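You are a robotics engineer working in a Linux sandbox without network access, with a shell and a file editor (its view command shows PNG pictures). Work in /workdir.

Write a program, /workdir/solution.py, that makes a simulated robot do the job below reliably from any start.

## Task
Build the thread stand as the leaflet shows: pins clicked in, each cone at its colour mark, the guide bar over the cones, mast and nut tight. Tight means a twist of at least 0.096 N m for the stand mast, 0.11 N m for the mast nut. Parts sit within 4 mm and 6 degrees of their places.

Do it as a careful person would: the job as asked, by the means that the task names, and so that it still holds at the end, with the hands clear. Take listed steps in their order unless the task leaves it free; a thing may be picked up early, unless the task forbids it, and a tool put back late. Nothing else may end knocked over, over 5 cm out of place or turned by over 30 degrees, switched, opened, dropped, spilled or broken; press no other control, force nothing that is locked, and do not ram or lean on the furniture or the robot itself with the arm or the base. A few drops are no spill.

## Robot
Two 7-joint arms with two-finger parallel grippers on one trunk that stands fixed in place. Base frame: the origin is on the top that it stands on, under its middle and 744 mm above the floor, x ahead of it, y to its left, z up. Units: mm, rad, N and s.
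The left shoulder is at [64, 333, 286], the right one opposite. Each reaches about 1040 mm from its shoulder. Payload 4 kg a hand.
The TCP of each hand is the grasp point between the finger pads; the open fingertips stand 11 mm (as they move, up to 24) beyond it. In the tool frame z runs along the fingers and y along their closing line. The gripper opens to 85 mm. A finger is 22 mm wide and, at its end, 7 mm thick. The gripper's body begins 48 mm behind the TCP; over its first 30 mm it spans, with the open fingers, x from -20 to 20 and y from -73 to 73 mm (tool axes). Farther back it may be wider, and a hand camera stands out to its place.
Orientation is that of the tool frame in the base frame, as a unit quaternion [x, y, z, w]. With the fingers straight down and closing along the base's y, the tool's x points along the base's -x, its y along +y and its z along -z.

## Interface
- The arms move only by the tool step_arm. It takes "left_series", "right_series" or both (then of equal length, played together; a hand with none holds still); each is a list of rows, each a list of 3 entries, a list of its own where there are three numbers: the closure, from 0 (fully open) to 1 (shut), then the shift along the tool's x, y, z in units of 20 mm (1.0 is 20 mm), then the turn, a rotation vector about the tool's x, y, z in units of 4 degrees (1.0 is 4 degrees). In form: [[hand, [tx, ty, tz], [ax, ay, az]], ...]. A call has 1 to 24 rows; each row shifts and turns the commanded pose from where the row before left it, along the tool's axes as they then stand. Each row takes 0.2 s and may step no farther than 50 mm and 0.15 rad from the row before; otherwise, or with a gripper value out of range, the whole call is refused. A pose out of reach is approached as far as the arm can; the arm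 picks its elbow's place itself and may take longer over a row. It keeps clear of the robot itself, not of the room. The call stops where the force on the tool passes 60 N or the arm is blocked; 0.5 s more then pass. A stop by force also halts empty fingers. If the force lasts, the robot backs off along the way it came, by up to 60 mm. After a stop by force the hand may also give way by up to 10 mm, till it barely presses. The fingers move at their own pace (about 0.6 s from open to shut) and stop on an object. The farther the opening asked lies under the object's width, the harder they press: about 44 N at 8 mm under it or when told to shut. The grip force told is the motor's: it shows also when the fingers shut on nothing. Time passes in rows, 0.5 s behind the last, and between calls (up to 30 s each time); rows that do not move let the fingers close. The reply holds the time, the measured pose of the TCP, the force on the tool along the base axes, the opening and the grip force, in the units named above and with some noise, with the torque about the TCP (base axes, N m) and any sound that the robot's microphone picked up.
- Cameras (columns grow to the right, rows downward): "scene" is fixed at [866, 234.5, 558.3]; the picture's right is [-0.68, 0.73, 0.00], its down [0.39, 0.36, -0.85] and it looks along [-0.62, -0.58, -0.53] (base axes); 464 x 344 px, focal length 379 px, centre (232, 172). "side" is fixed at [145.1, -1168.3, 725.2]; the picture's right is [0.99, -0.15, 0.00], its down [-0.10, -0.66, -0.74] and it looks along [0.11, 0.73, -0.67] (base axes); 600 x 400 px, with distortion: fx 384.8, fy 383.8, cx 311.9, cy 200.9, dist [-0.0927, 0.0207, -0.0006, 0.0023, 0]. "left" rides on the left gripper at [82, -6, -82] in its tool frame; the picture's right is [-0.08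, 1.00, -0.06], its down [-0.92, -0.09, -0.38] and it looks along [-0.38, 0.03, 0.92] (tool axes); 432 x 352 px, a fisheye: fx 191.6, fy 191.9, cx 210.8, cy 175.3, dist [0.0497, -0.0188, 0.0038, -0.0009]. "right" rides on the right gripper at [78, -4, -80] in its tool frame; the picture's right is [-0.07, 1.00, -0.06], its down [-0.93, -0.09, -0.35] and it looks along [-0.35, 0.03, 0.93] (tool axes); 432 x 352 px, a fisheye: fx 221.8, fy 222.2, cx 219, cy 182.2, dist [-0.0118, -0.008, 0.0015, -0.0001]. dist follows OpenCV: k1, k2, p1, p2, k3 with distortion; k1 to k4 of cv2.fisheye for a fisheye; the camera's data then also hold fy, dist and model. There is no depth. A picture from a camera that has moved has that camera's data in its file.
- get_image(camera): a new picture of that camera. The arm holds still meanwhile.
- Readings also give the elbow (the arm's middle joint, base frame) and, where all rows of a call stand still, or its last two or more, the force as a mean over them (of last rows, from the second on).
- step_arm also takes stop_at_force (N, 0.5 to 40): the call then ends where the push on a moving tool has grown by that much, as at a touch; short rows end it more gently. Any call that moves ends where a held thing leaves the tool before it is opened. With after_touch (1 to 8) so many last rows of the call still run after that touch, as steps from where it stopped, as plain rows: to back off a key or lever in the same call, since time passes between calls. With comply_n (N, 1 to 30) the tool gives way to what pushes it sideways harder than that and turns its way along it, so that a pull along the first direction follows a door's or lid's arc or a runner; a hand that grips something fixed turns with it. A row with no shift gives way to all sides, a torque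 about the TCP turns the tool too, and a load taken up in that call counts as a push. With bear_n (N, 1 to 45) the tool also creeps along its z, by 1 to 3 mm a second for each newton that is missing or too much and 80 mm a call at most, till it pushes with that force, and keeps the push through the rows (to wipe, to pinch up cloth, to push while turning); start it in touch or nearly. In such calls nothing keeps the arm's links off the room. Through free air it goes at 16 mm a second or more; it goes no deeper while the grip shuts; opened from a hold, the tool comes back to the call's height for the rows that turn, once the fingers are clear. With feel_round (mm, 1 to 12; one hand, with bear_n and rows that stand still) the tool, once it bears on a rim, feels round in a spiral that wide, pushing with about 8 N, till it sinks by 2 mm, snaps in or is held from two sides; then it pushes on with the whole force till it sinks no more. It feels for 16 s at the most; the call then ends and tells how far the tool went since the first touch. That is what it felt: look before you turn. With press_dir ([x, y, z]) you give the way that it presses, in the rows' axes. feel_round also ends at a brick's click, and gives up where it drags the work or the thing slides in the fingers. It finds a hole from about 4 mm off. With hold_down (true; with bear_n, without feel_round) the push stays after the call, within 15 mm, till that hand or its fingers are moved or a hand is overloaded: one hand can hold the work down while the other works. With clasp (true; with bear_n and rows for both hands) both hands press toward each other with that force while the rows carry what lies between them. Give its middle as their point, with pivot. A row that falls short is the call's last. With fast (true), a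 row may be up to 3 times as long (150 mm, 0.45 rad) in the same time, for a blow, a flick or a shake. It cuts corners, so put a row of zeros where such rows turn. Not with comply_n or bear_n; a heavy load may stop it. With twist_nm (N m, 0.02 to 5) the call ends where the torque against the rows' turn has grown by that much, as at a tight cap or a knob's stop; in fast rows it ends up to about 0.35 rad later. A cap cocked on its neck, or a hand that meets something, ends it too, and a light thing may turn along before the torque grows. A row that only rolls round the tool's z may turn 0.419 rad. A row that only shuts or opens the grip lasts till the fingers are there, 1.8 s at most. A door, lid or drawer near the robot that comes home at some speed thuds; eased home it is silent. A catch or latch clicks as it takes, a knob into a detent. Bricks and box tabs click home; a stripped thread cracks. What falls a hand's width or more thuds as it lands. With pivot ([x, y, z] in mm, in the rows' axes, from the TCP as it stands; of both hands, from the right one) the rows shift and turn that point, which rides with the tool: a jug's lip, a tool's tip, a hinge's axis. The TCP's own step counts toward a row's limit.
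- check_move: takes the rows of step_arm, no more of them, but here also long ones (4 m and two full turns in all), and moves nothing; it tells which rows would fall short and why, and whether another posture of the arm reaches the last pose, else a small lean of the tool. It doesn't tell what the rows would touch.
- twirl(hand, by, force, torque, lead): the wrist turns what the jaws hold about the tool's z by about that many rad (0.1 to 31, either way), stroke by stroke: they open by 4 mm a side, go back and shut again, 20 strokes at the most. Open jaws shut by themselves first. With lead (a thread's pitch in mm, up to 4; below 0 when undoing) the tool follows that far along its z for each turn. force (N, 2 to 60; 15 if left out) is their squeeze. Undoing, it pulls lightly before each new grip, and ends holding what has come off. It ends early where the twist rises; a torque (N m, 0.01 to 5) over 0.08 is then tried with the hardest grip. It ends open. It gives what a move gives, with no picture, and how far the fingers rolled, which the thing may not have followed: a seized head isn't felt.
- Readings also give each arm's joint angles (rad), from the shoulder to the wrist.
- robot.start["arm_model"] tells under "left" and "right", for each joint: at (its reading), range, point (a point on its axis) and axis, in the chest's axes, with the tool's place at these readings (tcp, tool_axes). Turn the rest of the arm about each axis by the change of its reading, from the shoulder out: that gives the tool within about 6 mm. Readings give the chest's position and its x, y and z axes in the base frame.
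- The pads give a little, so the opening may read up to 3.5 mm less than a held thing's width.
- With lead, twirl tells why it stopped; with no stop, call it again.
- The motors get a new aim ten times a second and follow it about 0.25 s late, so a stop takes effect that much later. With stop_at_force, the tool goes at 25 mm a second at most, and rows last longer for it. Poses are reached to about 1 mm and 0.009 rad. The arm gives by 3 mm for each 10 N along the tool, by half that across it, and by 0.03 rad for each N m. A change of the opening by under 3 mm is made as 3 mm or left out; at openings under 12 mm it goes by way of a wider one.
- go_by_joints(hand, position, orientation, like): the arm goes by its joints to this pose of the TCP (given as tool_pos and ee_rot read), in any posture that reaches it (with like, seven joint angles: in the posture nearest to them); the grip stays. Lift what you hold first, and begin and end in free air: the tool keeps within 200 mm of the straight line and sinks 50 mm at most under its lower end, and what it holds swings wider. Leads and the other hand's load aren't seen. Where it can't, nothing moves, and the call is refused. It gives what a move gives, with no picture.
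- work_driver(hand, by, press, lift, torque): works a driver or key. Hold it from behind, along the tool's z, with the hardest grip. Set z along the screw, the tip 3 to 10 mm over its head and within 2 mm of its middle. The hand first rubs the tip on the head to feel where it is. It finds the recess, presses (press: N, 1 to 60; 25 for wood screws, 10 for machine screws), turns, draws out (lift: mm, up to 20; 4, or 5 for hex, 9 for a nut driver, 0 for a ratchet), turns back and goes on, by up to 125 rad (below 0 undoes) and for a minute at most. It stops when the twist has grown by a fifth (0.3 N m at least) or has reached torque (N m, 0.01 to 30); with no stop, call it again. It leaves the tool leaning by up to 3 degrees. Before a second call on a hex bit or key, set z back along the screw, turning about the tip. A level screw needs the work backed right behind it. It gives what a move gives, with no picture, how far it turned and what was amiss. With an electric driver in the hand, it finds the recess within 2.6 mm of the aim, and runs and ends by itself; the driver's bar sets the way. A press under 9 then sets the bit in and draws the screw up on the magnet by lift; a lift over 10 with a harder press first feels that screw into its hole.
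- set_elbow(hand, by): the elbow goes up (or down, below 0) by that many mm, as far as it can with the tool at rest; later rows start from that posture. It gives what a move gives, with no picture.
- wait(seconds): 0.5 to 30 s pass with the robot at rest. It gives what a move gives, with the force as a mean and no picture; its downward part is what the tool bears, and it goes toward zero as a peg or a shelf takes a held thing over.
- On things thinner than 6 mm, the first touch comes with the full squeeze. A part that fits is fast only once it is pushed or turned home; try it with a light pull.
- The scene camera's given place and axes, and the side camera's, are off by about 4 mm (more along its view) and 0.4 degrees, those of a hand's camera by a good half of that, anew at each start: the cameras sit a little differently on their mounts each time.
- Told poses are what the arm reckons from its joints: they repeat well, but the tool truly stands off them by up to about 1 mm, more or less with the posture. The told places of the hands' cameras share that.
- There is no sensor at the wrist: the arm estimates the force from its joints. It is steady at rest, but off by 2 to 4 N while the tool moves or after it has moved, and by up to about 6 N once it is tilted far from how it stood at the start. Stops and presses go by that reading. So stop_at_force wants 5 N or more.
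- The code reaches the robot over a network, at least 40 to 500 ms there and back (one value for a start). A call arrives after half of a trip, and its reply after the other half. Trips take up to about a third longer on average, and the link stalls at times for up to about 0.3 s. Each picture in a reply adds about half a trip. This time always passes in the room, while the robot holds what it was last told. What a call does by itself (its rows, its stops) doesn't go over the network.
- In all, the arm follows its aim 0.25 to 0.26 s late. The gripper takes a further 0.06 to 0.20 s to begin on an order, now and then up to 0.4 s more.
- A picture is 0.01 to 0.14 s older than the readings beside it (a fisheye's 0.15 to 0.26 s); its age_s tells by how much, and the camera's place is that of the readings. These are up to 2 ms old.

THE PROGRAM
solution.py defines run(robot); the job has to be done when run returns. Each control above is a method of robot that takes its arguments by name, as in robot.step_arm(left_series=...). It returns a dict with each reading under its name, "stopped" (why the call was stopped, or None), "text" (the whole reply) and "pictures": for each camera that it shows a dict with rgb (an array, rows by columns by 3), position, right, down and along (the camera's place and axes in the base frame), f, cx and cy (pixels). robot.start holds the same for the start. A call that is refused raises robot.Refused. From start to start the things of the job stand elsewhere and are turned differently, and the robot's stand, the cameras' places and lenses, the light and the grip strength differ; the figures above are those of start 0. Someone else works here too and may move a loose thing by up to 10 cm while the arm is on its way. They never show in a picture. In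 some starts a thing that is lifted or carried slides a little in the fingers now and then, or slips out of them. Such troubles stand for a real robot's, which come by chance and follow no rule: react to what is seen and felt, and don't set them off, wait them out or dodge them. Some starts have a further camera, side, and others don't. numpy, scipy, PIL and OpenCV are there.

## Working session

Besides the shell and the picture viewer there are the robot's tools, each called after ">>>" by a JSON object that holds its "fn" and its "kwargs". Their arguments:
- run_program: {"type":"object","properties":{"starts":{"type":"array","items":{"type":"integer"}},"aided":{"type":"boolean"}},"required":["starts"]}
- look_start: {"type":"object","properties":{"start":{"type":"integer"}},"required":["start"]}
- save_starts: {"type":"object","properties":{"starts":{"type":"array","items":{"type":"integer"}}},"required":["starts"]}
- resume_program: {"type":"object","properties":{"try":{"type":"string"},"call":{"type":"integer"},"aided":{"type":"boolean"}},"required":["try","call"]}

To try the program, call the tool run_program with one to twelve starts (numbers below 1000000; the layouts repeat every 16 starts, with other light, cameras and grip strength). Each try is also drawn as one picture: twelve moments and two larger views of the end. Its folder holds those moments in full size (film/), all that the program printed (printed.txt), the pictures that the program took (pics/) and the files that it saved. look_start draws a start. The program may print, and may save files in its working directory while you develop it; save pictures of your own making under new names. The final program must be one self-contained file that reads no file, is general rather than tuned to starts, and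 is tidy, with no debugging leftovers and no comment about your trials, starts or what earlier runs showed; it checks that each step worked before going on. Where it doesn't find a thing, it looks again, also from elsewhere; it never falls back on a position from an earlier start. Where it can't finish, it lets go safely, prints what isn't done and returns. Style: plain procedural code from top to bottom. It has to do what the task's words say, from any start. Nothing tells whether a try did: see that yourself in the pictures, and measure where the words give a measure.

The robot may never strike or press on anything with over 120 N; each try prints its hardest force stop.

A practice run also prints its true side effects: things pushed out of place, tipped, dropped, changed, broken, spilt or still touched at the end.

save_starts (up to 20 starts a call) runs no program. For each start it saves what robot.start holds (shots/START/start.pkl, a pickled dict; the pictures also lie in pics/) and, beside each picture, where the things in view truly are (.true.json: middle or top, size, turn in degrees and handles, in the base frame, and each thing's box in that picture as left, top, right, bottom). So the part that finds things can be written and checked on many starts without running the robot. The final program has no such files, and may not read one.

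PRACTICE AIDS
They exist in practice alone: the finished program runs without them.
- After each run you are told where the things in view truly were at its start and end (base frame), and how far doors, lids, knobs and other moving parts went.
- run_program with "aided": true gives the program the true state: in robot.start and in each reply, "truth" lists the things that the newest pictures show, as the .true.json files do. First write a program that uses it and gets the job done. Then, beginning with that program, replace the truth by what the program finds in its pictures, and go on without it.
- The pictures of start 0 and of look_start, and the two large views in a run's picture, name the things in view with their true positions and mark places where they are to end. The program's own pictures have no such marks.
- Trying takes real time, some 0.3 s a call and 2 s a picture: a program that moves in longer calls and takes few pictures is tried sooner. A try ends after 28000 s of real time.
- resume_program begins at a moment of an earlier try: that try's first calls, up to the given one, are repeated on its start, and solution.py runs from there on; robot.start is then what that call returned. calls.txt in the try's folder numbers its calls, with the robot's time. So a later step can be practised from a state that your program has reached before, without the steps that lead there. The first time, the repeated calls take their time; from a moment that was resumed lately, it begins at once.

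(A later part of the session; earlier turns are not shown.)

```bash
cd /workdir && cat src/3_arm.py src/4_plan.py
```

```text
# ---------------------------------------------------------------- the arm's reach and outline

WRIST_BACK = 309.5
JOINT_MARGIN = np.array([0.1, 0.1, 0.1, 0.012, 0.1, 0.08, 0.12])
JOINT_EASE = np.array([1, 1, 0.4, 1, 1, 1, 1])


def tool_axes(yaw, lean=0.0):
    """Fingers down and the camera toward yaw; the wrist leans away from the camera (degrees)."""
    return Rotation.from_euler("ZY", [yaw, -lean], degrees=True).as_matrix() @ np.diag([1.0, -1, -1])


def forward(arm, joints):
    """The tool's place and axes, and a point and the axis of each joint."""
    model = arm["model"]
    turns = rotation(unit(model["axis"]) * (joints - model["at"])[:, None])
    axes, shift, points, lines = np.eye(3), arm["chest"], [], []
    for turn, point, line in zip(turns, model["point"], model["axis"]):
        points.append(axes @ point + shift)
        lines.append(axes @ line)
        shift = shift + axes @ (point - turn @ point)
        axes = axes @ turn
    return axes @ model["tcp"] + shift, axes @ model["tool_axes"].T, np.array(points), np.array(lines)


def solve_joints(arm, place, axes, joints):
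    low, high = arm["model"]["range"].T + [JOINT_MARGIN, -JOINT_MARGIN]
    joints = np.clip(joints, low, high)
    for _ in range(40):
        tcp, now, points, lines = forward(arm, joints)
        error = np.r_[(place - tcp) / 300, rotation_vector(axes @ now.T)]
        if np.abs(error).max() < 5e-4:
            return joints
        jacobian = np.vstack([np.cross(lines, tcp - points).T / 300, lines.T])
        ease = JOINT_EASE
        for _ in range(2):
            eased = jacobian * ease
            step = ease * (eased.T @ np.linalg.solve(eased @ eased.T + 1e-3 * np.eye(6), error))
            ease = ease * ~(((joints <= low) & (step < 0)) | ((joints >= high) & (step > 0)))
        joints = np.clip(joints + step * min(1, 0.3 / (np.abs(step).max() + 1e-9)), low, high)
    return None


def posture(arm, place, axes):
    """Joint angles with the elbow up that reach a pose, or None."""
    wrist = place - WRIST_BACK * axes[:, 2] - arm["shoulder"]
    if not 240 < np.linalg.norm(wrist) < 725:
        return None
    sense = np.sign(arm["model"]["axis"][0][2])
    seed = np.array([sense * np.arctan2(wrist[1], wrist[0]), 0.4, 0, 1.8, 0, 0.94, 0])
    rest = forward(arm, seed)[1].T @ axes
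    seed[6] = -sense * np.arctan2(rest[1, 0] - rest[0, 1], rest[0, 0] + rest[1, 1])
    joints = solve_joints(arm, place, axes, seed)
    if joints is None or abs(joints[2]) > 1.0 or abs(joints[4]) > 1.7 or joints[5] < 0.25:
        return None
    return joints


def tip_reach(gap):
    """How far the fingertips stand beyond the TCP at an opening."""
    return np.sqrt(57.15 ** 2 - (gap / 2 - 5.5) ** 2) - 32.9


def box_points(xs, ys, zs):
    grids = [np.linspace(a, b, int(abs(b - a) / 9) + 2) for a, b in (xs, ys, zs)]
    return np.stack(np.meshgrid(*grids), -1).reshape(-1, 3)


def finger_boxes(gap):
    """Point groups that fill out the fingers and their links, in the tool frame."""
    half, tip = gap / 2, tip_reach(gap)
    boxes = [box_points((-11, 11), (half, half + 7.5), (tip - 18, tip)),
             box_points((-11, 11), (half, half + 14), (tip - 38, tip - 20)),
             box_points((-15, 15), (half, half + 28), (tip - 54, tip - 40)),
             box_points((-15, 15), (half / 2, half / 2 + 50), (tip - 72, tip - 56)),
             box_points((-20, 20), (0, 64 + gap / 10), (-88, -49))]
    return boxes + [box * [1, -1, 1] for box in boxes]


def hand_points(gap):
    """Points that fill out the fingers, gripper, cameras and wrist, in the tool frame."""
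    angle, back = np.meshgrid(np.arange(0, 6.28, 0.26), np.arange(-100, -330, -15))
    wrist = np.stack([39 * np.cos(angle), 39 * np.sin(angle), back], -1).reshape(-1, 3)
    return np.vstack([*finger_boxes(gap), wrist,
                      box_points((-58, -37), (-17, 17), (-118, -79)),
                      box_points((66, 102), (-19, 19), (-112, -76)),
                      box_points((38, 78), (-47, 47), (-170, -134))])


def clearance(points, posts):
    """The least distance of points from upright posts (x, y, radius, top)."""
    if not len(posts):
        return 999.0
    posts = np.asarray(posts, float)
    side = np.linalg.norm(points[:, None, :2] - posts[:, :2], axis=-1) - posts[:, 2]
    return float(np.maximum(side, points[:, None, 2] - posts[:, 3]).min())


def own_clearance(arm, points, joints):
    """The least distance of points from the trunk, the arm's column and the upper arm."""
    x, y, z = arm["shoulder"]
    shoulder, elbow = forward(arm, joints)[2][[1, 3]]
    bone = elbow - shoulder
    nearest = shoulder + np.clip((points - shoulder) @ bone / (bone @ bone), 0, 1)[:, None] * bone
    return min(np.linalg.norm(points - nearest, axis=1).min() - 55,
               clearance(points, [(x, y, 48, z), (x, -y, 60, z + 60), (0, 0, 75, 140), (0, 0, 45, 2000)]))


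def can_descend(arm, place, axes, body, drop):
    """Whether the tool can come straight down to a pose from so much higher."""
    joints = posture(arm, place, axes)
    for spot in place + np.linspace(0, drop, 4)[:, None] * UP:
        if joints is not None:
            joints = solve_joints(arm, spot, axes, joints)
        if joints is None or joints[3] < 0.25 or own_clearance(arm, body @ axes.T + spot, joints) < 3:
            return False
    return True


def highest(arm, joints, top):
    """Joint angles that have the tool straight above, at height top or as near to it as it gets."""
    place, axes = forward(arm, joints)[:2]
    for z in np.linspace(place[2], max(top, place[2]), 7)[1:]:
        higher = solve_joints(arm, at_height(place, z), axes, joints)
        if higher is None or higher[3] < 0.25:
            break
        joints = higher
    return joints


# ---------------------------------------------------------------- moving

def new_arm(robot, hand):
    model = {key: np.array(value, float) for key, value in robot.start["arm_model"][hand].items()}
    chest = np.array(robot.start["chest position"], float)
    arm = {"robot": robot, "hand": hand, "model": model, "chest": chest, "clicks": 0,
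           "shoulder": chest + at_height(model["point"][0], model["point"][1][2]),
           "opening": 85.0, "mount": np.zeros(6)}
    take_reply(arm, robot.start)
    return arm


def take_reply(arm, reply, aim=None):
    """Keeps a reply's readings. Without a known aim, the next move starts from the pose read."""
    hand = arm["hand"]
    arm["place"] = np.array(reply[hand + "_tool_pos"], float)
    arm["axes"] = Rotation.from_quat(reply[hand + "_ee_rot"]).as_matrix()
    arm["joints"] = np.array(reply[hand + "_joint angles"], float)
    arm["force"] = np.array(reply[hand + "_wrist_force"], float)
    arm["gap"], arm["squeeze"] = reply[hand + "_finger_gap"], reply[hand + "_finger_force"]
    arm["aim"] = aim if aim and not reply["stopped"] else (arm["place"], arm["axes"])
    arm["clicks"] += any(sound in str(reply.get("heard")) for sound in ("snap", "click"))
    trace(arm, reply)  # DEV
    return reply


def play(arm, rows, aim=None, **options):
    return take_reply(arm, arm["robot"].step_arm(**{arm["hand"] + "_series": rows}, **options), aim)


def still_rows(arm, count):
    return [[1 - arm["opening"] / 85, ZERO, ZERO]] * count


def rows_to(arm, place, axes, step):
    start, start_axes = arm["aim"]
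    turn = rotation_vector(start_axes.T @ axes)
    count = int(np.ceil(max(np.linalg.norm(place - start) / step, np.linalg.norm(turn) / 0.12, 1)))
    return [[1 - arm["opening"] / 85,
             ((place - start) @ start_axes @ rotation(turn * i / count) / count / 20).tolist(),
             (np.degrees(turn) / count / 4).tolist()] for i in range(count)]


def move(arm, place, axes=None, step=35.0, rest=0, **options):
    """Moves the tool in a straight line. Tells whether a force stopped it."""
    axes = arm["aim"][1] if axes is None else axes
    rows = rows_to(arm, place, axes, step) + still_rows(arm, rest)
    for first in range(0, len(rows), 24):
        if play(arm, rows[first:first + 24], (place, axes), **options)["stopped"]:
            return True
    return False


def steer(arm, point, target, **options):
    """Brings a point that rides with the tool to target, allowing for the arm's present lag."""
    return move(arm, arm["aim"][0] + target - arm["place"] - arm["axes"] @ point, **options)


def set_opening(arm, opening):
    arm["opening"] = float(np.clip(opening, 0, 85))
    play(arm, still_rows(arm, 1), arm["aim"])


def swing(arm, place, axes, joints):
    """Moves the tool by the arm's joints. Tells whether it was stopped."""
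    reply = arm["robot"].go_by_joints(hand=arm["hand"], position=place.tolist(), like=joints.tolist(),
                                      orientation=Rotation.from_matrix(axes).as_quat().tolist())
    return take_reply(arm, reply, (place, axes))["stopped"]


# ---------------------------------------------------------------- ways through the room

def on_base(job, x, height, y=0.0):
    return job["base"]["origin"] + job["scale"] * job["base"]["axes"] @ [x, y, height]


def in_tool(part, place, axes):
    """A part in the frame of a tool pose."""
    return dict(part, origin=(part["origin"] - place) @ axes, axes=axes.T @ part["axes"])


def in_room(held, place, axes):
    """A held part in the base frame, with the tool at a pose."""
    return dict(held, origin=place + axes @ held["origin"], axes=axes @ held["axes"])


def tool_for(held, part):
    """The tool's pose that has a held part at the pose of part."""
    axes = part["axes"] @ held["axes"].T
    return part["origin"] - axes @ held["origin"], axes


def carried(job):
    return in_room(job["held"], job["arm"]["place"], job["arm"]["axes"])


def obstacles(job, but=None, above=-np.inf):
    """Posts for the leaflet, the base and the parts, as far as they stand higher than a level."""
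    plate = [(*on_base(job, x, 0, y)[:2], 16, on_base(job, x, -1, y)[2])
             for x in np.linspace(-155, 155, 15) for y in (-40, -14, 14, 40)]
    parts = [part_posts(part) for part in job["loose"] + job["built"] if part is not but]
    posts = np.vstack([job["leaflet"], plate, *parts])
    return posts[posts[:, 3] > above]


def room(points, posts):
    """The clearance of points, leaving out what is far apart anyway."""
    low, high = points.min(0), points.max(0)
    near = np.all((posts[:, :2] > low[:2] - 70) & (posts[:, :2] < high[:2] + 70), 1) & (posts[:, 3] > low[2] - 20)
    return clearance(points[points[:, 2] < posts[near, 3].max(initial=low[2]) + 21], posts[near])


def waypoints(job, first, last, most_out):
    """Postures from first to last that have the tool at most so far out toward the table's edge."""
    arm, inward = job["arm"], job["base"]["axes"][:, 1]
    hops = np.abs(last - first) / ([0.7] * 4 + [1.3] * 3 if job["held"] else 1.3)
    stops = np.linspace(first, last, int(hops.max()) + 2)
    poses = [forward(arm, joints)[:2] for joints in stops]
    outs = np.array([(job["base"]["origin"] - place) @ inward for place, _ in poses])
    excess = outs - np.maximum(np.linspace(outs[0], outs[-1], len(outs)), most_out)
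    for i in np.nonzero(excess > 1)[0]:
        joints = solve_joints(arm, poses[i][0] + excess[i] * inward, poses[i][1], stops[i])
        if joints is not None:
            stops[i] = joints
    return stops


def is_free(job, stops, body, posts):
    for first, last in zip(stops, stops[1:]):
        for joints in np.linspace(first, last, 14):
            place, axes = forward(job["arm"], joints)[:2]
            points = body @ axes.T + place
            if min(room(points, posts), points[:, 2].min() - job["base"]["origin"][2] - 10,
                   own_clearance(job["arm"], points, joints) + 15) < 15:
                return False
    return True


def check_hold(job):
    """Notices a part that has left the fingers, and keeps where that was."""
    if job["held"] and (job["arm"]["squeeze"] < 2 or job["arm"]["gap"] < 4):
        job.update(lost=carried(job), held=None)
        raise Setback(f"the {job['lost']['kind']} is not in the fingers")


def check_way(job, stopped):
    check_hold(job)
    if stopped:
        raise Setback("the arm was stopped on its way")


def travel(job, place, axes):
    """Takes the tool to a pose in free air: up, past the things in the way, and down.

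    A part is carried low and well inside the table's edge.
    """
    arm, posts = job["arm"], obstacles(job)
    goal = posture(arm, place, axes)
    if goal is None:
        raise Setback("a pose is out of reach")
    body = hand_points(arm["gap"])
    if job["held"]:
        body = np.vstack([body, part_points(job["held"])])
    ways = [(top, out) for top in np.arange(min(arm["place"][2], place[2]), 520, 20)
            for out in ((100, 125, 160, 400) if job["held"] else (400,))]
    for top, out in sorted(ways, key=lambda way: way[0] + 1.5 * way[1]):
        stops = waypoints(job, highest(arm, arm["joints"], top), highest(arm, goal, top), out)
        if is_free(job, stops, body, posts):
            break
    else:
        raise Setback("there is no free way")
    log("travel", place, "top", top, out, len(stops))  # DEV
    height = forward(arm, stops[0])[0][2]
    if height > arm["place"][2] + 4:
        check_way(job, move(arm, at_height(arm["aim"][0], height)))
    for joints in stops[1:]:
        fault(job, "carry", joints)  # DEV
        if np.abs(joints - arm["joints"]).max() > 0.12:
            check_way(job, swing(arm, *forward(arm, joints)[:2], joints))
    check_way(job, move(arm, place, axes))


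def approach(job, place, axes, opening):
    """Takes the empty hand to a pose, with the fingers no wider than needed on the way."""
    if opening < job["arm"]["opening"]:
        set_opening(job["arm"], opening)
    travel(job, place, axes)
    if opening > job["arm"]["opening"]:
        set_opening(job["arm"], opening)


# ---------------------------------------------------------------- grips

# Per kind: the height of the fingertips' middle over its foot and its width there, for a part
# that stands and for one that lies. The fingers stay higher where the floor is in their way.
GRIPS = {"mast": [(169, 16), (92, 16)], "pin": [(70, 12), (52, 12)], "pad": [(0, 54)], "holder": [(33, 28), (25, 28)],
         "cone": [(76, 43), (48, 46)], "bar": [(0, 20)], "nut": [(0, 28)]}
# Per kind: the height of its foot over the base where it meets its mate, where the hand lets go
# of it at the lowest, and where it is home.
LEVELS = {"mast": (17, 5, 0), "pin": (0, -9, -15), "pad": (80, 0, 0), "holder": (80, 9, 9), "cone": (80, 9, 9),
          "bar": (200, 180, 180), "nut": (200, 192, 188)}
# Per kind: how much higher and how many degrees aslant it may be let go, to slide down its pin.
RELEASES = {"pad": [(high, 0) for high in range(0, 57, 8)] + [(62, slant) for slant in (-10, -5, 5, 10)],
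            "holder": [(high, 0) for high in range(0, 41, 8)], "cone": [(high, 0) for high in range(0, 33, 8)]}


def grip_of(job, part):
    """The height at which a part is gripped, its width there and the opening that clears it."""
    height, width = job["scale"] * np.array(GRIPS[part["kind"]][-int(part_tilt(part) > 60)])
    return height, width, width + (10 if part["kind"] == "pad" else 14)


def grip_place(job, part, axes):
    """The TCP that grips a part, and whether the fingertips are at the floor then."""
    height, width, _ = grip_of(job, part)
    place = part["origin"] + height * part["axes"][:, 2] - (tip_reach(width) - 11) * axes[:, 2]
    corner = 11 * (axes[:, 2] - np.sign(axes[2, 0]) * axes[:, 0])
    lowest = (place + corner + (tip_reach(width) - 11) * axes[:, 2])[2] - width / 2 * abs(axes[2, 1])
    lift = part_bottom(part) + 1 - lowest
    if lift < 0:
        return place, False
    return place + lift * UP - at_height(corner, 0) * np.interp(abs(axes[2, 0]), [0.14, 0.4], [0, 1]), True


def best_pose(job, options, opening, posts, drop, limit=np.inf):
    """Of options (cost, place, axes), the cheapest that the tool can come down to.

    Tight places cost more, and so does a camera that is turned toward the robot.
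    """
    arm, body, best = job["arm"], hand_points(opening), (limit, None, None)
    rated = [(cost + 3 - 3 * unit(at_height(place - arm["shoulder"], 0)) @ unit(at_height(axes[:, 0], 0)), place, axes)
             for cost, place, axes in options]
    for cost, place, axes in sorted(rated, key=lambda option: option[0]):
        if cost >= best[0]:
            break
        points = body @ axes.T + place
        gap = min(room(points, posts), points[body[:, 2] < -60, 2].min() - job["base"]["origin"][2], 16)
        cost += (16 - gap) ** 2 / 8
        if gap > 3 and cost < best[0] and can_descend(arm, place - 3 * UP, axes, body, drop):
            best = cost, place, axes
    return best


def plan_put(job, held, seat, limit=np.inf):
    """The cost of bringing a held part to its seat, and its pose where it is let go, or None."""
    kind, options = held["kind"], []
    entry, lowest, _ = LEVELS[kind]
    for yaw in np.radians(np.arange(0, 360, 180 if kind == "bar" else 15)):
        for high, slant in RELEASES.get(kind, [(0, 0)]):
            axes = job["base"]["axes"] @ upright(yaw) @ held["axes"].T @ rotation([0, np.radians(slant), 0])
            options.append((high / 2 + abs(slant), on_base(job, seat, lowest + high) - axes @ held["origin"], axes))
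    posts = obstacles(job, above=on_base(job, seat, lowest)[2])
    cost, place, axes = best_pose(job, options, held["opening"], posts, entry - lowest + 40, limit)
    return cost, None if place is None else in_room(held, place, axes)


def grip_options(job, part, lean):
    """The grips (cost, place, axes) that lean so far from a part's axis.

    A felt pad folds easily along its weave, so it is gripped on the bias, which its axes follow.
    """
    if part["kind"] == "pad":
        yaws = [(yaw + off, abs(off) / 2) for yaw in range(0, 360, 90) for off in (0, -9, 9)]
    else:
        yaws = [(yaw, 0) for yaw in range(0, 360, 180 if part["kind"] == "bar" or part_tilt(part) > 5 else 15)]
    turned = [(cost, part["axes"] @ tool_axes(yaw, lean)) for yaw, cost in yaws]
    return [(cost, grip_place(job, part, axes)[0], axes) for cost, axes in turned if axes[2, 2] < -0.5]


def plan_take(job, part, seat):
    """The best grip that suits both a part's place and its seat, or None."""
    opening, posts = grip_of(job, part)[2], obstacles(job, part, part_bottom(part) + 2)
    most = 72 if part_tilt(part) > 30 else 32 if part["kind"] in ("pad", "bar", "nut") else 40
    plan, limit = None, np.inf
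    for lean in sorted(range(-most, most + 1, 8), key=abs):
        cost = abs(lean) * (2 if part["kind"] in ("mast", "nut") else 0.3)
        more, place, axes = best_pose(job, grip_options(job, part, lean), opening, posts, 100, limit - cost)
        if place is not None:
            rest, goal = plan_put(job, dict(in_tool(part, place, axes), opening=opening), seat, limit - cost - more)
            if goal:
                limit = cost + more + rest
                plan = {"cost": limit, "part": part, "axes": axes, "goal": goal, "to_seat": True}
    return plan


def plan_shift(job, part, seat):
    """A grip to lay an awkward part down before the base, turned so that it suits its seat, or None."""
    opening, posts = grip_of(job, part)[2], obstacles(job, part)
    options = [(cost + 30 * (1 + axes[2, 2]), place, axes)
               for lean in range(-135, 136, 15) for cost, place, axes in grip_options(job, part, lean)]
    cost, place, axes = best_pose(job, options, opening, obstacles(job, part, part_bottom(part) + 2), 100)
    if place is None:
        return None
    others = dict(job, loose=[other for other in job["loose"] if other is not part])
    for yaw in (330, 210, 300, 240, 0, 180, 270, 60, 120):
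        turn = job["base"]["axes"] @ upright(np.radians(yaw - heading(part["axes"][:, 2])))
        for x in (0, -70, 70):
            goal = dict(part, origin=np.zeros(3), axes=turn @ part["axes"])
            goal["origin"] = on_base(job, x, -BASE_THICK, -125) - at_height(part_middle(goal), part_bottom(goal))
            there = [(0, *tool_for(in_tool(part, place, axes), goal))]
            if (room(part_points(goal), posts) > 8 and best_pose(job, there, opening, posts, 100)[0] < np.inf
                    and plan_take(others, goal, seat)):
                return {"cost": cost + 50, "part": part, "axes": axes, "goal": goal, "to_seat": False}
    return None
```

```bash
cd /workdir && cat src/5_see.py
```

```text
# ---------------------------------------------------------------- finding things

# Per kind: how many there are and the least score of a real one.
KIT = {"cone": (4, 0.3), "pad": (4, 0.33), "holder": (4, 0.3), "bar": (1, 0.52), "mast": (1, 0.33),
       "nut": (1, 0.3), "pin": (4, 0.22)}
# The heights of the table, the trays and the base's top, and how far a part may stand above home.
FLOORS = (-BASE_THICK, TRAY_THICK - BASE_THICK, 0)
PLAY = 3.5


def look(arm):
    play(arm, still_rows(arm, 1), arm["aim"])
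    picture = arm["robot"].get_image(camera=arm["hand"])["pictures"][arm["hand"]]
    keep_view(arm, picture)  # DEV
    return make_view(picture, arm["mount"], [box @ arm["axes"].T + arm["place"] for box in finger_boxes(arm["gap"])])


def look_from(job, poses):
    """Views from those of the poses that the arm can get to."""
    views = []
    for place, axes in poses:
        try:
            travel(job, place, axes)
            views.append(look(job["arm"]))
        except (Setback, job["arm"]["robot"].Refused) as why:
            log("no view", place, why)  # DEV
            continue
    return views


def overlook(arm, point, height):
    """A tool pose that has the camera above a point, or as near to that as is easy."""
    way = at_height(point - arm["shoulder"], 0)
    place = arm["shoulder"] + unit(way) * np.clip(np.linalg.norm(way) - 80, 170, 640)
    return at_height(place, height), tool_axes(heading(way))


def wide_views(job, centre, turn=0.0):
    """Views from high up on three sides of a place."""
    arm, axes = job["arm"], job["base"]["axes"] @ upright(turn)
    poses = [overlook(arm, centre + axes @ [x, y, 0], job["base"]["origin"][2] + 245)
             for x, y in ((-80, -60), (0, 65), (80, -60))]
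    return look_from(job, sorted(poses, key=lambda pose: apart(pose[0], arm["place"])))


def close_views(job, part, sides):
    """Views from near by of a part, with the camera so many degrees round from its far side."""
    arm, middle, poses = job["arm"], part_middle(part), []
    posts = np.vstack([obstacles(job), part_posts(part)])
    for side in heading(middle - arm["shoulder"]) + np.array(sides):
        options = [(high / 10 + abs(lean) / 5 + abs(off) / 5,
                    at_height(middle, part_top(part) + high) - 25 * upright(np.radians(side + off))[:, 0],
                    tool_axes(side + off, lean))
                   for high in (55, 90, 130, 180, 250) for lean in range(-32, 33, 16) for off in (0, -25, 25)]
        cost, place, axes = best_pose(job, options, arm["gap"], posts, 30)
        if cost < np.inf:
            poses.append((place, axes))
    return look_from(dict(job, loose=job["loose"] + [part]), poses)


def fit_base(views, origin, yaw, scale, spread, reaches):
    """The base as it fits the views. The spread is of x, y, z, yaw and scale (mm at its ends), and the mount."""
    def scene(values):
        return [(remount(view, values[5:]), base_outline(scale + values[4] / 170), origin + values[:3],
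                 upright(yaw + values[3] / 170)) for view in views]

    values = fit(scene, spread, reaches)
    _, outline, origin, axes = scene(values)[0]
    match = score([item[0] for item in scene(values)], outline, origin[None], axes[None], 0.8)[0]
    return {"score": match, "origin": origin, "axes": axes, "outline": outline, "yaw": yaw + values[3] / 170,
            "scale": scale + values[4] / 170, "mount": values[5:]}


def search_base(view, centre, reach):
    found = [fit_base([view], origin, yaw, 0.96, [10, 10, 8, 10, 3] + [0.01] * 6, (5, 4, 3, 2))
             for origin, yaw in flat_candidates([view], base_outline(0.96), np.eye(3), centre, reach, 6)]
    return max(found, key=lambda base: base["score"])


def find_base(robot):
    """Both hands look over the table; gives the arm next to the base, and the base."""
    arms = sorted((new_arm(robot, hand) for hand in ("left", "right")), key=lambda arm: -abs(arm["place"][1]))
    for x, y in ((300, 420), (220, 560), (330, 330)):
        found = []
        for arm in arms:
            place = np.array([x, y * np.sign(arm["shoulder"][1]), 370.0])
            swing(arm, place, tool_axes(0), posture(arm, place, tool_axes(0)))
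            found.append(search_base(look(arm), at_height(place, 15), 450))
        base = max(found, key=lambda base: base["score"])
        if base["score"] > 0.42:
            return min(arms, key=lambda arm: apart(arm["shoulder"], base["origin"])), base
    raise Setback("the base was not found")


def measure_base(job):
    """Looks at the base from all sides, which gives its place and size and the camera's true mount."""
    base = job["base"]
    views = look_from(job, [overlook(job["arm"], on_base(job, 0, 0, -100), 280)])
    if views:
        base = search_base(views[0], base["origin"], 130)
    outward = np.degrees(base["yaw"]) - 90
    views += look_from(job, [(base["origin"] + base["axes"] @ [0, -out, high], tool_axes(outward + yaw, lean))
                             for yaw, lean, out, high in ((150, 25, 20, 115), (90, 0, 80, 125), (0, -15, 20, 135),
                                                          (0, -40, 0, 105), (-90, 0, 80, 125), (-150, 25, 20, 115))])
    base = fit_base(views, base["origin"], base["yaw"], base["scale"], [20, 20, 8, 20, 5, 3, 3, 3, 1, 1, 1],
                    (12, 8, 6, 4, 3, 2, 2, 2))
    log("base", {k: v for k, v in base.items() if k not in ("outline", "axes")})  # DEV
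    if base["score"] < 0.45:
        raise Setback("the base could not be measured")
    job.update(base=base, scale=base["scale"])
    job["arm"]["mount"] = base["mount"]
    views = [remount(view, base["mount"]) for view in views]
    job["before"] = views[:1]
    job["marks"] = {seat: colour_at(views, lambda eye: on_base(job, seat, 0, MARK_OUT)) for seat in SEATS}


def colour_at(views, spot):
    """The shares of red, green and blue at the point spot(eye)."""
    colours = [np.ones(3) / 3]
    for view in views:
        pixel = project(view, spot(view["position"])[None])
        if sample(view["open"], pixel)[0] > 0.9:
            rgb = sample(view["rgb"], pixel)[0] + 1
            colours += [rgb / rgb.sum()] * 2
    return np.median(colours, 0)


def thread_colour(job, views, cone):
    axis = cone["axes"][:, 2]
    middle = cone["origin"] + 70 * job["scale"] * axis
    return colour_at(views, lambda eye: middle + 21 * job["scale"] * unit(np.cross(np.cross(axis, eye - middle), axis)))


def missing(job, kind):
    return KIT[kind][0] - sum(part["kind"] == kind for part in job["loose"] + job["built"])


def by_score(parts):
    return sorted(parts, key=lambda part: -part["score"])


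def standing(job, views, kind, floor, reach, count):
    """Likely parts of a kind that are the right way up, about a point of a floor."""
    part, least = new_part(kind, job["scale"], floor, np.eye(3)), 0.6 * len(views)
    if kind == "bar":
        return [refine(views, dict(part, origin=origin - BAR_THICK * UP, axes=upright(yaw)),
                       freedoms([5, 5, 4], [0, 2, 2], upright(yaw)), (6, 4, 3, 2, 2), least)
                for view in views[:2]
                for origin, yaw in flat_candidates([view], part["outline"], np.eye(3), floor + 14 * UP, reach, 3)]
    ways = freedoms([5, 5, 0.5], [0.6, 0.6, 0] if kind in ("pin", "mast") else ZERO)
    return [refine(views, guess, ways, (3, 2, 2), least)
            for guess in likeliest(views, part, grid_about(floor, reach, 3.0), np.eye(3), count, least)]


def overlap(part, other):
    return clearance(part_posts(part)[:1, [0, 1, 3]] - 5 * UP, part_posts(other)) < 3


def survey(job, centre):
    """Looks over a tray and notes the parts on it."""
    views = wide_views(job, centre)
    job["before"] += views
    for kind, (_, least) in KIT.items():
        found = standing(job, views, kind, centre, 240, missing(job, kind) + 4) if views and missing(job, kind) else []
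        log("detect", kind, np.array([part["score"] for part in found]))  # DEV
        for part in by_score(found):
            if missing(job, kind) and part["score"] > least and not any(overlap(part, other) for other in job["loose"]):
                job["loose"].append(dict(part, colour=thread_colour(job, views, part), stray=False))
    log("loose", [(part["kind"], part["origin"]) for part in job["loose"]])  # DEV


def note_bias(job):
    """The pads lie with their weave along their rows; this sets their axes on the bias."""
    pads = [part for part in job["loose"] if part["kind"] == "pad"]
    rows = [job["base"]["axes"][:, 0]] + [a["origin"] - b["origin"] for a in pads for b in pads
                                          if 0 < apart(a["origin"], b["origin"]) < 100]
    weave = np.angle(np.exp(4j * np.radians([heading(row) for row in rows])).sum()) / 4
    for pad in pads:
        pad["axes"] = upright(weave + np.pi / 4)


def fallen(job, views, kind, centre):
    """Likely parts of a kind about a place, standing, lying or leaning in a hole; the clearest first."""
    part, least, guesses = new_part(kind, job["scale"], centre, np.eye(3)), 0.6 * len(views), []
    on_side = rotation([0, np.radians(95 if kind in ("holder", "cone") else 90), 0])
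    for level in FLOORS:
        floor = at_height(centre, on_base(job, 0, level)[2])
        guesses += standing(job, views, kind, floor, 210, 2)
        if len(GRIPS[kind]) > 1:
            foot = floor + part["spine"][:, 3].max() * UP
            guesses += [dict(part, origin=origin, axes=upright(yaw) @ on_side) for origin, yaw in
                        flat_candidates(views, part["outline"], on_side, foot, 250, 12, job["before"])]
    if kind in ("pin", "mast"):
        leans = rotation(grid_about(np.zeros(3), 0.9, 0.02))
        for seat in SEATS if kind == "pin" else (0,):
            guesses += likeliest(views, part, on_base(job, seat, LEVELS[kind][1] + 4), leans, 1, least)
    return by_score(discount(job, refine(views, guess, freedoms([4, 4, 3], [3, 3, 3]), (4, 3, 2, 2), least))
                    for guess in guesses)


def discount(job, part):
    """Edges that were there from the start do not count for a part, unless it stands on a tray."""
    if part_tilt(part) < 10 and min(apart(part["origin"], tray) for tray in job["trays"]) < 220:
        return part
    old = score(job["before"], part["outline"], part["origin"][None], part["axes"][None], 1.5)[0]
    return dict(part, score=part["score"] - max(old, 0))


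def examine(job, part, views):
    """A part's exact pose in close views. A long one is tried both ways round."""
    guesses = [part]
    if len(GRIPS[part["kind"]]) > 1:
        guesses.append(dict(part, origin=2 * part_middle(part) - part["origin"], axes=part["axes"] * [-1, 1, -1]))
    ways, least = freedoms([4, 4, 4], [4, 4, 4]), 0.5 * len(views)
    for i, guess in enumerate(guesses):
        guess = refine(views, guess, ways, (8, 6, 4), least)
        along = guess["origin"] + np.arange(-9, 10)[:, None] * guess["axes"][:, 2]
        guesses[i] = refine(views, likeliest(views, guess, along, guess["axes"], 1, least)[0], ways, (3, 2, 2), least)
    part = discount(job, by_score(guesses)[0])
    log("examined", part["score"], [(round(g["score"], 2), g["origin"], g["axes"][:, 2]) for g in guesses], part_bottom(part) - job["base"]["origin"][2]); show(views[-1], part)  # DEV
    axis = part["axes"][:, 2]
    if part["kind"] == "bar":
        return part
    if part_tilt(part) < 5:
        return dict(part, axes=rotation(np.cross(UP, axis) * (part["kind"] in ("pin", "mast"))))
    level = unit(np.cross(UP, axis))
    return dict(part, axes=np.stack([np.cross(level, axis), level, axis], 1))


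def search(job, kind, centre):
    """Looks for a missing part about a place, each time from other sides."""
    known = job["loose"] + job["built"]
    job["searches"] += 1
    views = [without(view, known) for view in wide_views(job, centre, 0.9 * job["searches"])]
    guesses, tried = fallen(job, views, kind, centre) if views else [], []
    log("search", kind, centre, [(round(g["score"], 2), g["origin"].round(), round(part_tilt(g))) for g in guesses[:5]])  # DEV
    for guess in guesses:
        if guess["score"] < 0.2 or len(tried) == 2:
            return
        if all(apart(part_middle(guess), middle) > 30 for middle in tried):
            tried.append(part_middle(guess))
            views = [without(view, known) for view in close_views(job, guess, (-100, 0, 100))]
            part = examine(job, guess, views) if len(views) > 1 else guess
            if part["score"] > KIT[kind][1] + 0.05:
                job["loose"].append(dict(part, colour=thread_colour(job, views, part), stray=True))
                return


def find_missing(job, kind):
    """Looks for the parts of a kind that are unaccounted for: where one was last, then all round."""
    lost, job["lost"] = job["lost"], None
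    spots = job["trays"] + [on_base(job, x, 0, y) for x, y in ((-110, -70), (110, -70), (-230, 110), (230, 110))]
    if lost:
        spots = sorted(spots + [lost["origin"]], key=lambda spot: apart(spot, lost["origin"]))
    for spot in spots:
        if missing(job, kind):
            search(job, kind, spot)
    if lost and kind == "pad" and not missing(job, kind):
        pad = job["loose"][-1]
        bias = heading(lost["axes"][:, 0]) + (40 if lost["stray"] else 0)
        pad["axes"] = pad["axes"] @ upright(np.radians(bias - heading(pad["axes"][:, 0])))


def shift_stand(job, views, guess):
    """Fits the base to views and takes along what is built on it. Tells whether it was seen."""
    hiding = job["built"] + job["loose"] + ([carried(job)] if job["held"] else [])
    old = job["base"]
    new = refine([without(view, hiding) for view in views], guess, freedoms([4, 4, 0], [0, 0, 1.5]), (8, 5, 3, 2, 2), 0.15)
    log("stand", new["score"], new["origin"] - old["origin"], np.degrees(rotation_vector(new["axes"] @ old["axes"].T)[2]))  # DEV
    if new["score"] < 0.4:
        return False
    for part in job["built"]:
        part.update(in_room(in_tool(part, old["origin"], old["axes"]), new["origin"], new["axes"]))
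    job["base"] = new
    return True


def track_stand(job, view):
    """Follows the stand if it has shifted; where it is not seen, looks for it from above."""
    base = job["base"]
    if not shift_stand(job, [view], base):
        views = wide_views(job, on_base(job, 0, 0, -100))
        if views:
            found = by_score(search_base(view, base["origin"], 130) for view in views)[0]
            shift_stand(job, views, dict(base, origin=at_height(found["origin"], base["origin"][2]), axes=found["axes"]))
        raise Setback("the stand was not where it had been")


def check_grip(job, view, seat):
    """Sees how the part sits in the fingers. If it has slid, its way to the seat is planned anew."""
    arm, held, part = job["arm"], job["held"], carried(job)
    seen = refine([view], part, freedoms([1, 0.5, 0], [0, 0, part["kind"] == "bar"], arm["axes"]), (5, 4, 3, 3), 0.2)
    tips = arm["place"] + 13 * arm["axes"][:, 2]
    swivels = rotation(np.radians(np.arange(-24, 25, 1.5))[:, None] * arm["axes"][:, 1])
    origins = tips + swivels @ (part["origin"] - tips) - np.arange(20)[:, None, None] * UP
    slid = refine([view], likeliest([view], part, origins, swivels, 1, 0.2)[0],
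                  freedoms([0.7, 0.5, 2], [0, 2, 0], arm["axes"]), (4, 3, 3), 0.2)
    log("held", seen["score"], (seen["origin"] - part["origin"]) @ arm["axes"], "free", slid["score"], (slid["origin"] - part["origin"]) @ arm["axes"], np.degrees(rotation_vector(slid["axes"] @ part["axes"].T)) @ arm["axes"]); show(view, seen, job["base"])  # DEV
    has_slid = slid["score"] > max(0.33, seen["score"] + (0.05 if held["missed"] else 0.22))
    if has_slid or seen["score"] > 0.2:
        held.update(in_tool(slid if has_slid else seen, arm["place"], arm["axes"]))
    if has_slid:
        goal = plan_put(job, held, seat)[1]
        held.update(goal=goal or held["source"], to_seat=bool(goal), missed=False)
        raise Setback(f"the {part['kind']} slid in the fingers")


def inspect(job, part):
    """Looks at a part on its mate; gives how far above home it stands."""
    def seen_in(views):
        least, (entry, lowest, home) = 0.3 * len(views), LEVELS[part["kind"]]
        ways = freedoms([1, 1, 3], {"bar": [0, 0, 3], "pin": [1, 1, 0], "mast": [0.5, 0.5, 0]}.get(part["kind"], ZERO))
        low, high = (refine(views, likeliest(views, part, part["origin"] + np.arange(top)[:, None] * UP, part["axes"],
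                                             1, least)[0], ways, (5, 4, 3, 2), least)
                     for top in (lowest - home + 2, entry - home))
        log("placed", low["score"], low["origin"] - part["origin"], np.degrees(rotation_vector(low["axes"] @ part["axes"].T)), "high", high["score"], high["origin"][2] - part["origin"][2]); show(views[-1], low)  # DEV
        seen = high if high["score"] > low["score"] + 0.15 else low
        return seen["score"], seen["origin"][2] - part["origin"][2]

    view = look(job["arm"])
    track_stand(job, view)
    match, rise = seen_in([view])
    if match < 0.25 or rise > LEVELS[part["kind"]][1] - LEVELS[part["kind"]][2] + PLAY:
        match, rise = seen_in([view] + close_views(job, part, (-35, 35)))
    if match < 0.17:
        job["lost"] = job["built"].pop()
        raise Setback(f"the {part['kind']} is not on its seat")
    return rise
```

```bash
cd /workdir && cat src/6_job.py src/9_dev.py dev/f1.py dev/build.sh
```

```text
# ---------------------------------------------------------------- the job

STEPS = [("mast", 0.0), *((kind, SEATS[i]) for kind in ("pin", "pad", "holder", "cone") for i in (1, 2, 0, 3)),
         ("bar", 0.0), ("nut", 0.0)]
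# The twists asked, round by round; all are over what counts as tight. The mast gets more than the
# nut, so that it does not turn on with the nut. Fingers that slip come to the lower ones.
TWISTS = {"mast": [0.18] * 7 + [0.15, 0.13] + [0.115] * 3, "nut": [0.15] * 9 + [0.13] * 3}
PITCH = 1.2


def choose(job, kind, seat):
    """Plans the grip of the best loose part for a seat. Strays come first, as they may be in the way."""
    parts = [part for part in job["loose"] if part["kind"] == kind]
    if kind == "cone" and parts:
        free = [x for other, x in STEPS[len(job["built"]):] if other == "cone"]
        unlike = [[np.linalg.norm(job["marks"][x] - part["colour"]) for x in free] for part in parts]
        parts = [parts[i] for i, j in zip(*linear_sum_assignment(unlike)) if free[j] == seat]
    if not parts:
        raise Setback(f"no {kind} for this seat is in sight")
    plans = [plan for part in parts if (plan := plan_take(job, part, seat) or plan_shift(job, part, seat))]
    if not plans:
        raise Setback(f"no grip suits the {kind}")
    return min(plans, key=lambda plan: plan["cost"] - 60 * plan["part"]["stray"])


def take(job, plan):
    """Picks a part up."""
    arm, part, kind = job["arm"], plan["part"], plan["part"]["kind"]
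    _, width, opening = grip_of(job, part)
    place, at_floor = grip_place(job, part, plan["axes"])
    log("plan", kind, plan["cost"], "lean", np.degrees(np.arcsin(plan["axes"][:, 0] @ part["axes"][:, 2])), "tilt", part_tilt(part), plan["to_seat"], plan["goal"]["origin"] - job["base"]["origin"])  # DEV
    approach(job, at_height(place, part_top(part) + 40), plan["axes"], opening)
    ways = freedoms([3, 3, 0], [0, 0, 1 if kind == "bar" or part_tilt(part) > 5 else 0])
    seen = refine([look(arm)], part, ways, (6, 4, 3, 2, 2), 0.3)
    log("hover", kind, seen["score"], seen["origin"] - part["origin"]); show(None, seen)  # DEV
    job.update(loose=[other for other in job["loose"] if other is not part], lost=part)
    if seen["score"] < 0.2:
        raise Setback(f"the {kind} is not where it was")

    place, axes = tool_for(in_tool(part, place, plan["axes"]), seen)
    check_way(job, move(arm, at_height(place, part_top(part) + 32), axes))
    if steer(arm, ZERO, place + 3 * at_floor * UP, stop_at_force=10) and arm["place"][2] > place[2] + 4:
        raise Setback(f"the fingers met something above the {kind}")
    if at_floor:
        steer(arm, ZERO, place - 5 * UP, stop_at_force=5, step=1)
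        log("floor", arm["place"] - place)  # DEV
        move(arm, at_height(arm["aim"][0], arm["place"][2] + tip_reach(width) - tip_reach(opening) + 0.8))
    set_opening(arm, width - (5 if kind == "pad" else 10))
    log("gap", arm["gap"], width, arm["squeeze"])  # DEV
    if abs(arm["gap"] + 1.5 - width) > 4:
        set_opening(arm, opening)
        raise Setback(f"the fingers did not close on the {kind}")
    held = in_tool(seen, arm["place"], arm["axes"])
    job.update(lost=None, held=dict(held, origin=held["origin"] * [1, 0, 1], opening=opening, source=seen,
                                    goal=plan["goal"], to_seat=plan["to_seat"], missed=False))
    check_way(job, move(arm, place + 30 * UP, step=15))


def release(job, opening, top):
    """Opens the fingers and lifts them clear of a height."""
    job["held"] = None
    set_opening(job["arm"], opening)
    move(job["arm"], at_height(job["arm"]["place"], max(top + 45, job["arm"]["place"][2])))


def set_down(job, goal):
    """Puts the held part down loose at a pose."""
    place, axes = tool_for(job["held"], goal)
    travel(job, place + 50 * UP, axes)
    steer(job["arm"], ZERO, place - 3 * UP, stop_at_force=6, step=3)
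    part = carried(job)
    release(job, part["opening"], part_top(part))
    job["lost"] = dict(part, stray=False)


def lower(job, seat):
    """Brings the held part over its mate and lowers it on."""
    arm, held, kind = job["arm"], job["held"], job["held"]["kind"]
    entry = LEVELS[kind][0]
    travel(job, *tool_for(held, dict(held["goal"], origin=on_base(job, seat, entry + 30))))
    view = look(arm)
    check_hold(job)
    track_stand(job, view)
    fault(job, "slide")  # DEV
    check_grip(job, view, seat)
    fault(job, "offset")  # DEV
    for height in (entry + 12, entry + 7, entry + 3):
        check_way(job, steer(arm, held["origin"], on_base(job, seat, height)))
    log("off", carried(job)["origin"] - on_base(job, seat, entry))  # DEV
    bottom = at_height(on_base(job, seat, 0), held["goal"]["origin"][2] - (5 if kind in TWISTS else 0))
    for feel in (False, True):
        if feel:
            play(arm, still_rows(arm, 2), bear_n=8, feel_round=4, press_dir=(-arm["axes"][2]).tolist())
        else:
            steer(arm, held["origin"], bottom, stop_at_force=8)
        check_hold(job)
        log("depth", on_base(job, seat, entry)[2] - carried(job)["origin"][2], "over home", carried(job)["origin"] - on_base(job, seat, LEVELS[kind][2]))  # DEV
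        if carried(job)["origin"][2] < on_base(job, seat, entry - 4)[2]:
            return
    held["missed"] = True
    raise Setback(f"the {kind} did not go on")


def put(job, seat):
    """Puts the held part on its mate and lets go. One that slips right above it may well be on, too."""
    arm, held = job["arm"], job["held"]
    arm["clicks"] = 0
    try:
        lower(job, seat)
    except Setback:
        if job["held"] or apart(job["lost"]["origin"], on_base(job, seat, 0)) > 10:
            raise
    if held["kind"] in TWISTS and arm["axes"][2, 2] < -0.999:
        move(arm, arm["aim"][0], arm["aim"][1] @ upright(0.5))
    job["built"].append(dict(held, origin=on_base(job, seat, LEVELS[held["kind"]][2]), axes=job["base"]["axes"], seat=seat))
    job["lost"] = None
    release(job, held["opening"], max(part_top(part) for part in job["built"] if part["seat"] == seat) + 6)


def screw(job, part):
    """Turns a part down its thread till it is tight."""
    arm, opening = job["arm"], grip_of(job, part)[2]
    axes = tool_axes(heading(part["origin"] - arm["shoulder"]) + 75)
    place = grip_place(job, part, axes)[0] + 3 * UP
    approach(job, at_height(place, part_top(part) + 40), axes, opening)
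    check_way(job, move(arm, place, stop_at_force=10))
    joints = arm["joints"]
    for twist in TWISTS[part["kind"]]:
        reply = take_reply(arm, arm["robot"].twirl(hand=arm["hand"], by=5.2, torque=twist, lead=PITCH))
        set_opening(arm, opening)
        if "rose to the torque" in str(reply["stopped"]):
            release(job, opening, part_top(part))
            return
        check_way(job, move(arm, place, axes))
        if np.abs(arm["joints"] - joints).max() > 0.2:
            swing(arm, place, axes, joints)
    raise Setback(f"the {part['kind']} does not get tight")


def press(job, part, rise):
    """Presses a part home with the fingertips, a pin till it clicks. Gives how far above home it is felt."""
    arm, is_pin = job["arm"], part["kind"] == "pin"
    opening, most = (0, 47) if is_pin else (17, 7)
    top, tip = at_height(part["origin"], part_top(part)), tip_reach(opening) * UP
    turned = [(lean, tool_axes(yaw, lean)) for lean in range(-32, 33, 4) for yaw in range(0, 360, 15)]
    options = [(abs(lean) + np.linalg.norm(rotation_vector(axes.T @ arm["axes"])), top - axes @ tip, axes)
               for lean, axes in turned]
    others = dict(job, built=[other for other in job["built"] if other["seat"] != part["seat"]])
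    _, place, axes = best_pose(job, options, opening, obstacles(others, above=top[2] - 9), 50)
    if place is None:
        raise Setback(f"the {part['kind']}'s top is out of reach")
    clear = max(top[2] + rise, *(part_top(other) for other in job["built"] if other["seat"] == part["seat"]))
    approach(job, place + (clear - top[2] + 15) * UP, axes, opening)
    steer(arm, tip, top + (rise + 4) * UP, stop_at_force=8)
    rest, felt = arm["force"][2], rise + 4
    for _ in range(int(rise / 2.5) + 16):
        last = is_pin and arm["clicks"]
        stopped = steer(arm, tip, top + (felt - 2.5) * UP)
        felt = (arm["place"] + arm["axes"] @ tip - top)[2]
        if last or stopped or felt < -5 or arm["force"][2] - rest > most:
            break
    log("pressed", np.degrees(np.arccos(-axes[2, 2])), arm["place"] + arm["axes"] @ tip - top, arm["clicks"], arm["force"][2] - rest)  # DEV
    move(arm, place + (felt + 3) * UP, step=8)
    move(arm, at_height(place, clear + 45))
    set_opening(arm, 30)
    if is_pin and not arm["clicks"] and not -3 < felt < 0:
        raise Setback("the pin did not click")
    return felt


def fasten(job, part):
    """Makes sure that a part on its mate is home and holds."""
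    rise = inspect(job, part)
    if part["kind"] in TWISTS:
        screw(job, part)
        rise = inspect(job, part)
    elif part["kind"] == "pin" or rise > PLAY:
        rise = press(job, part, rise)
        inspect(job, part)
    if rise > PLAY:
        raise Setback(f"the {part['kind']} is not home")


def install(job, kind, seat):
    """Does one step of the leaflet, going on after each setback from how things then stand."""
    arm, done = job["arm"], len(job["built"])
    for _ in range(9):
        log("=====", kind, seat, _); keep_job(job, kind, seat)  # DEV
        try:
            if len(job["built"]) == done and not job["held"]:
                find_missing(job, kind)
                take(job, choose(job, kind, seat))
            if job["held"] and not job["held"]["to_seat"]:
                set_down(job, job["held"]["goal"])
                continue
            if job["held"]:
                put(job, seat)
            fasten(job, job["built"][-1])
            return
        except (Setback, arm["robot"].Refused) as why:
            print(f"Setback with the {kind}: {why}")
            log("SETBACK", why)  # DEV
            back_off(arm)
    raise Setback(f"the {kind} could not be fitted")


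def back_off(arm):
    if arm["place"][2] < 300:
        move(arm, arm["place"] + 50 * UP)


def let_go(job):
    """Puts a held part back where it came from, or else straight down."""
    arm = job["arm"]
    try:
        set_down(job, job["held"]["source"])
    except (Setback, arm["robot"].Refused):
        if job["held"]:
            move(arm, at_height(arm["place"], on_base(job, 0, -BASE_THICK)[2]), stop_at_force=6)
            release(job, job["held"]["opening"], part_top(carried(job)))


def run(robot):
    job = {"loose": [], "built": [], "held": None, "lost": None, "searches": 0}
    try:
        arm, base = find_base(robot)
        job.update(arm=arm, base=base, scale=base["scale"])
        job["leaflet"] = [(*(base["origin"] + base["axes"] @ [x, 245, 0])[:2], 50, 270) for x in range(-150, 151, 50)]
        measure_base(job)
        log("marks", job["marks"])  # DEV
        job["trays"] = [on_base(job, x, TRAY_THICK - BASE_THICK, -30) for x in (-343, 343)]
        for centre in job["trays"]:
            survey(job, centre)
        note_bias(job)
        for kind, seat in STEPS:
            install(job, kind, seat)
        print("The thread stand is built.")
    except (Setback, robot.Refused) as why:
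        left = STEPS[len(job["built"]):]
        print(f"Not done: {why}. Still to fit: {', '.join(kind for kind, _ in left) or 'nothing else'}.")
        if job["held"]:
            let_go(job)
    if "arm" in job:
        back_off(job["arm"])


import pickle  # DEV
np.set_printoptions(precision=2, suppress=True, linewidth=200, legacy="1.25")
DEVS = {"views": 0, "jobs": 0, "shows": 0}
def log(*a):
    with open("log.txt", "a") as f: print(*[round(float(x), 2) if isinstance(x, (float, np.floating)) else x for x in a], file=f)
def trace(arm, r):
    if arm["robot"].__class__.__name__ == "Fake": return
    h = arm["hand"]
    extra = [l for l in r["text"].split("\n") if not l.startswith(("left", "right", "chest", "clock"))]
    log("   .", r["clock"], h[0], r[h + "_tool_pos"], "F", r[h + "_wrist_force"], "g", r[h + "_finger_gap"], r[h + "_finger_force"], "q", arm["joints"].round(1), *extra)
def strip(x):
    if isinstance(x, dict): return {k: strip(v) for k, v in x.items() if k not in ("robot", "outline", "source", "goal", "before")}
    if isinstance(x, list): return [strip(v) for v in x]
    return x
def dump(tag, x):
    with open("dev.pkl", "ab") as f: pickle.dump((tag, x), f)
def keep_view(arm, picture):
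    log("  view", DEVS["views"]); DEVS["views"] += 1
    dump("view", (strip(arm), strip(DEVS.get("job"))))
def keep_job(job, kind, seat):
    DEVS["job"] = job
    log("  wall", round(__import__("os").path.getmtime("log.txt")) % 100000)
    dump("job", (kind, seat, strip(job)))
def show(view, *parts):
    dump("show", (DEVS["views"] - 1, strip(list(parts))))
FAULTS = {}
def fault(job, what, joints=None):
    if not job["held"]: return
    key = (len(job["built"]), what); arm = job["arm"]
    if key not in FAULTS: return
    if what == "carry":
        FAULTS[key] -= 1
        if FAULTS[key] > 0: return
        d = unit(at_height(forward(arm, joints)[0] - arm["place"], 0)) * 25
        o = arm["opening"]; arm["opening"] = job["held"]["opening"]
        play(arm, [[1 - arm["opening"] / 85, (d @ arm["axes"] / 20 * 0.8).tolist(), ZERO]] * 2)
        set_opening(arm, o)
    if what == "slide": job["held"]["origin"] = job["held"]["origin"] + 6 * arm["axes"][2]
    if what == "offset": job["held"]["origin"] = job["held"]["origin"] + [0, 3, 0]
    del FAULTS[key]; log("FAULT", key); print("fault", key)
    check_hold(job)

_note_bias = note_bias
def note_bias(job):
    _note_bias(job)
    rng = np.random.default_rng(int(abs(job["base"]["origin"][0]) * 1000))
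    for steps, p in (([0], .3), ([1,2,3,4], .8), ([5,6,7,8], .5), ([9,10,11,12], .8), ([13,14,15,16], .8), ([17], .4), ([18], .4)):
        if rng.random() < p: FAULTS[int(rng.choice(steps)), "carry"] = int(rng.integers(1, 3))
    FAULTS[int(rng.integers(0, 19)), "offset"] = 1
    FAULTS[int(rng.integers(0, 17)), "slide"] = 1
    print(FAULTS)
cd /workdir && cat src/[0-9]*.py "$@" > solution.py && python -m py_compile solution.py && rm -rf __pycache__
```

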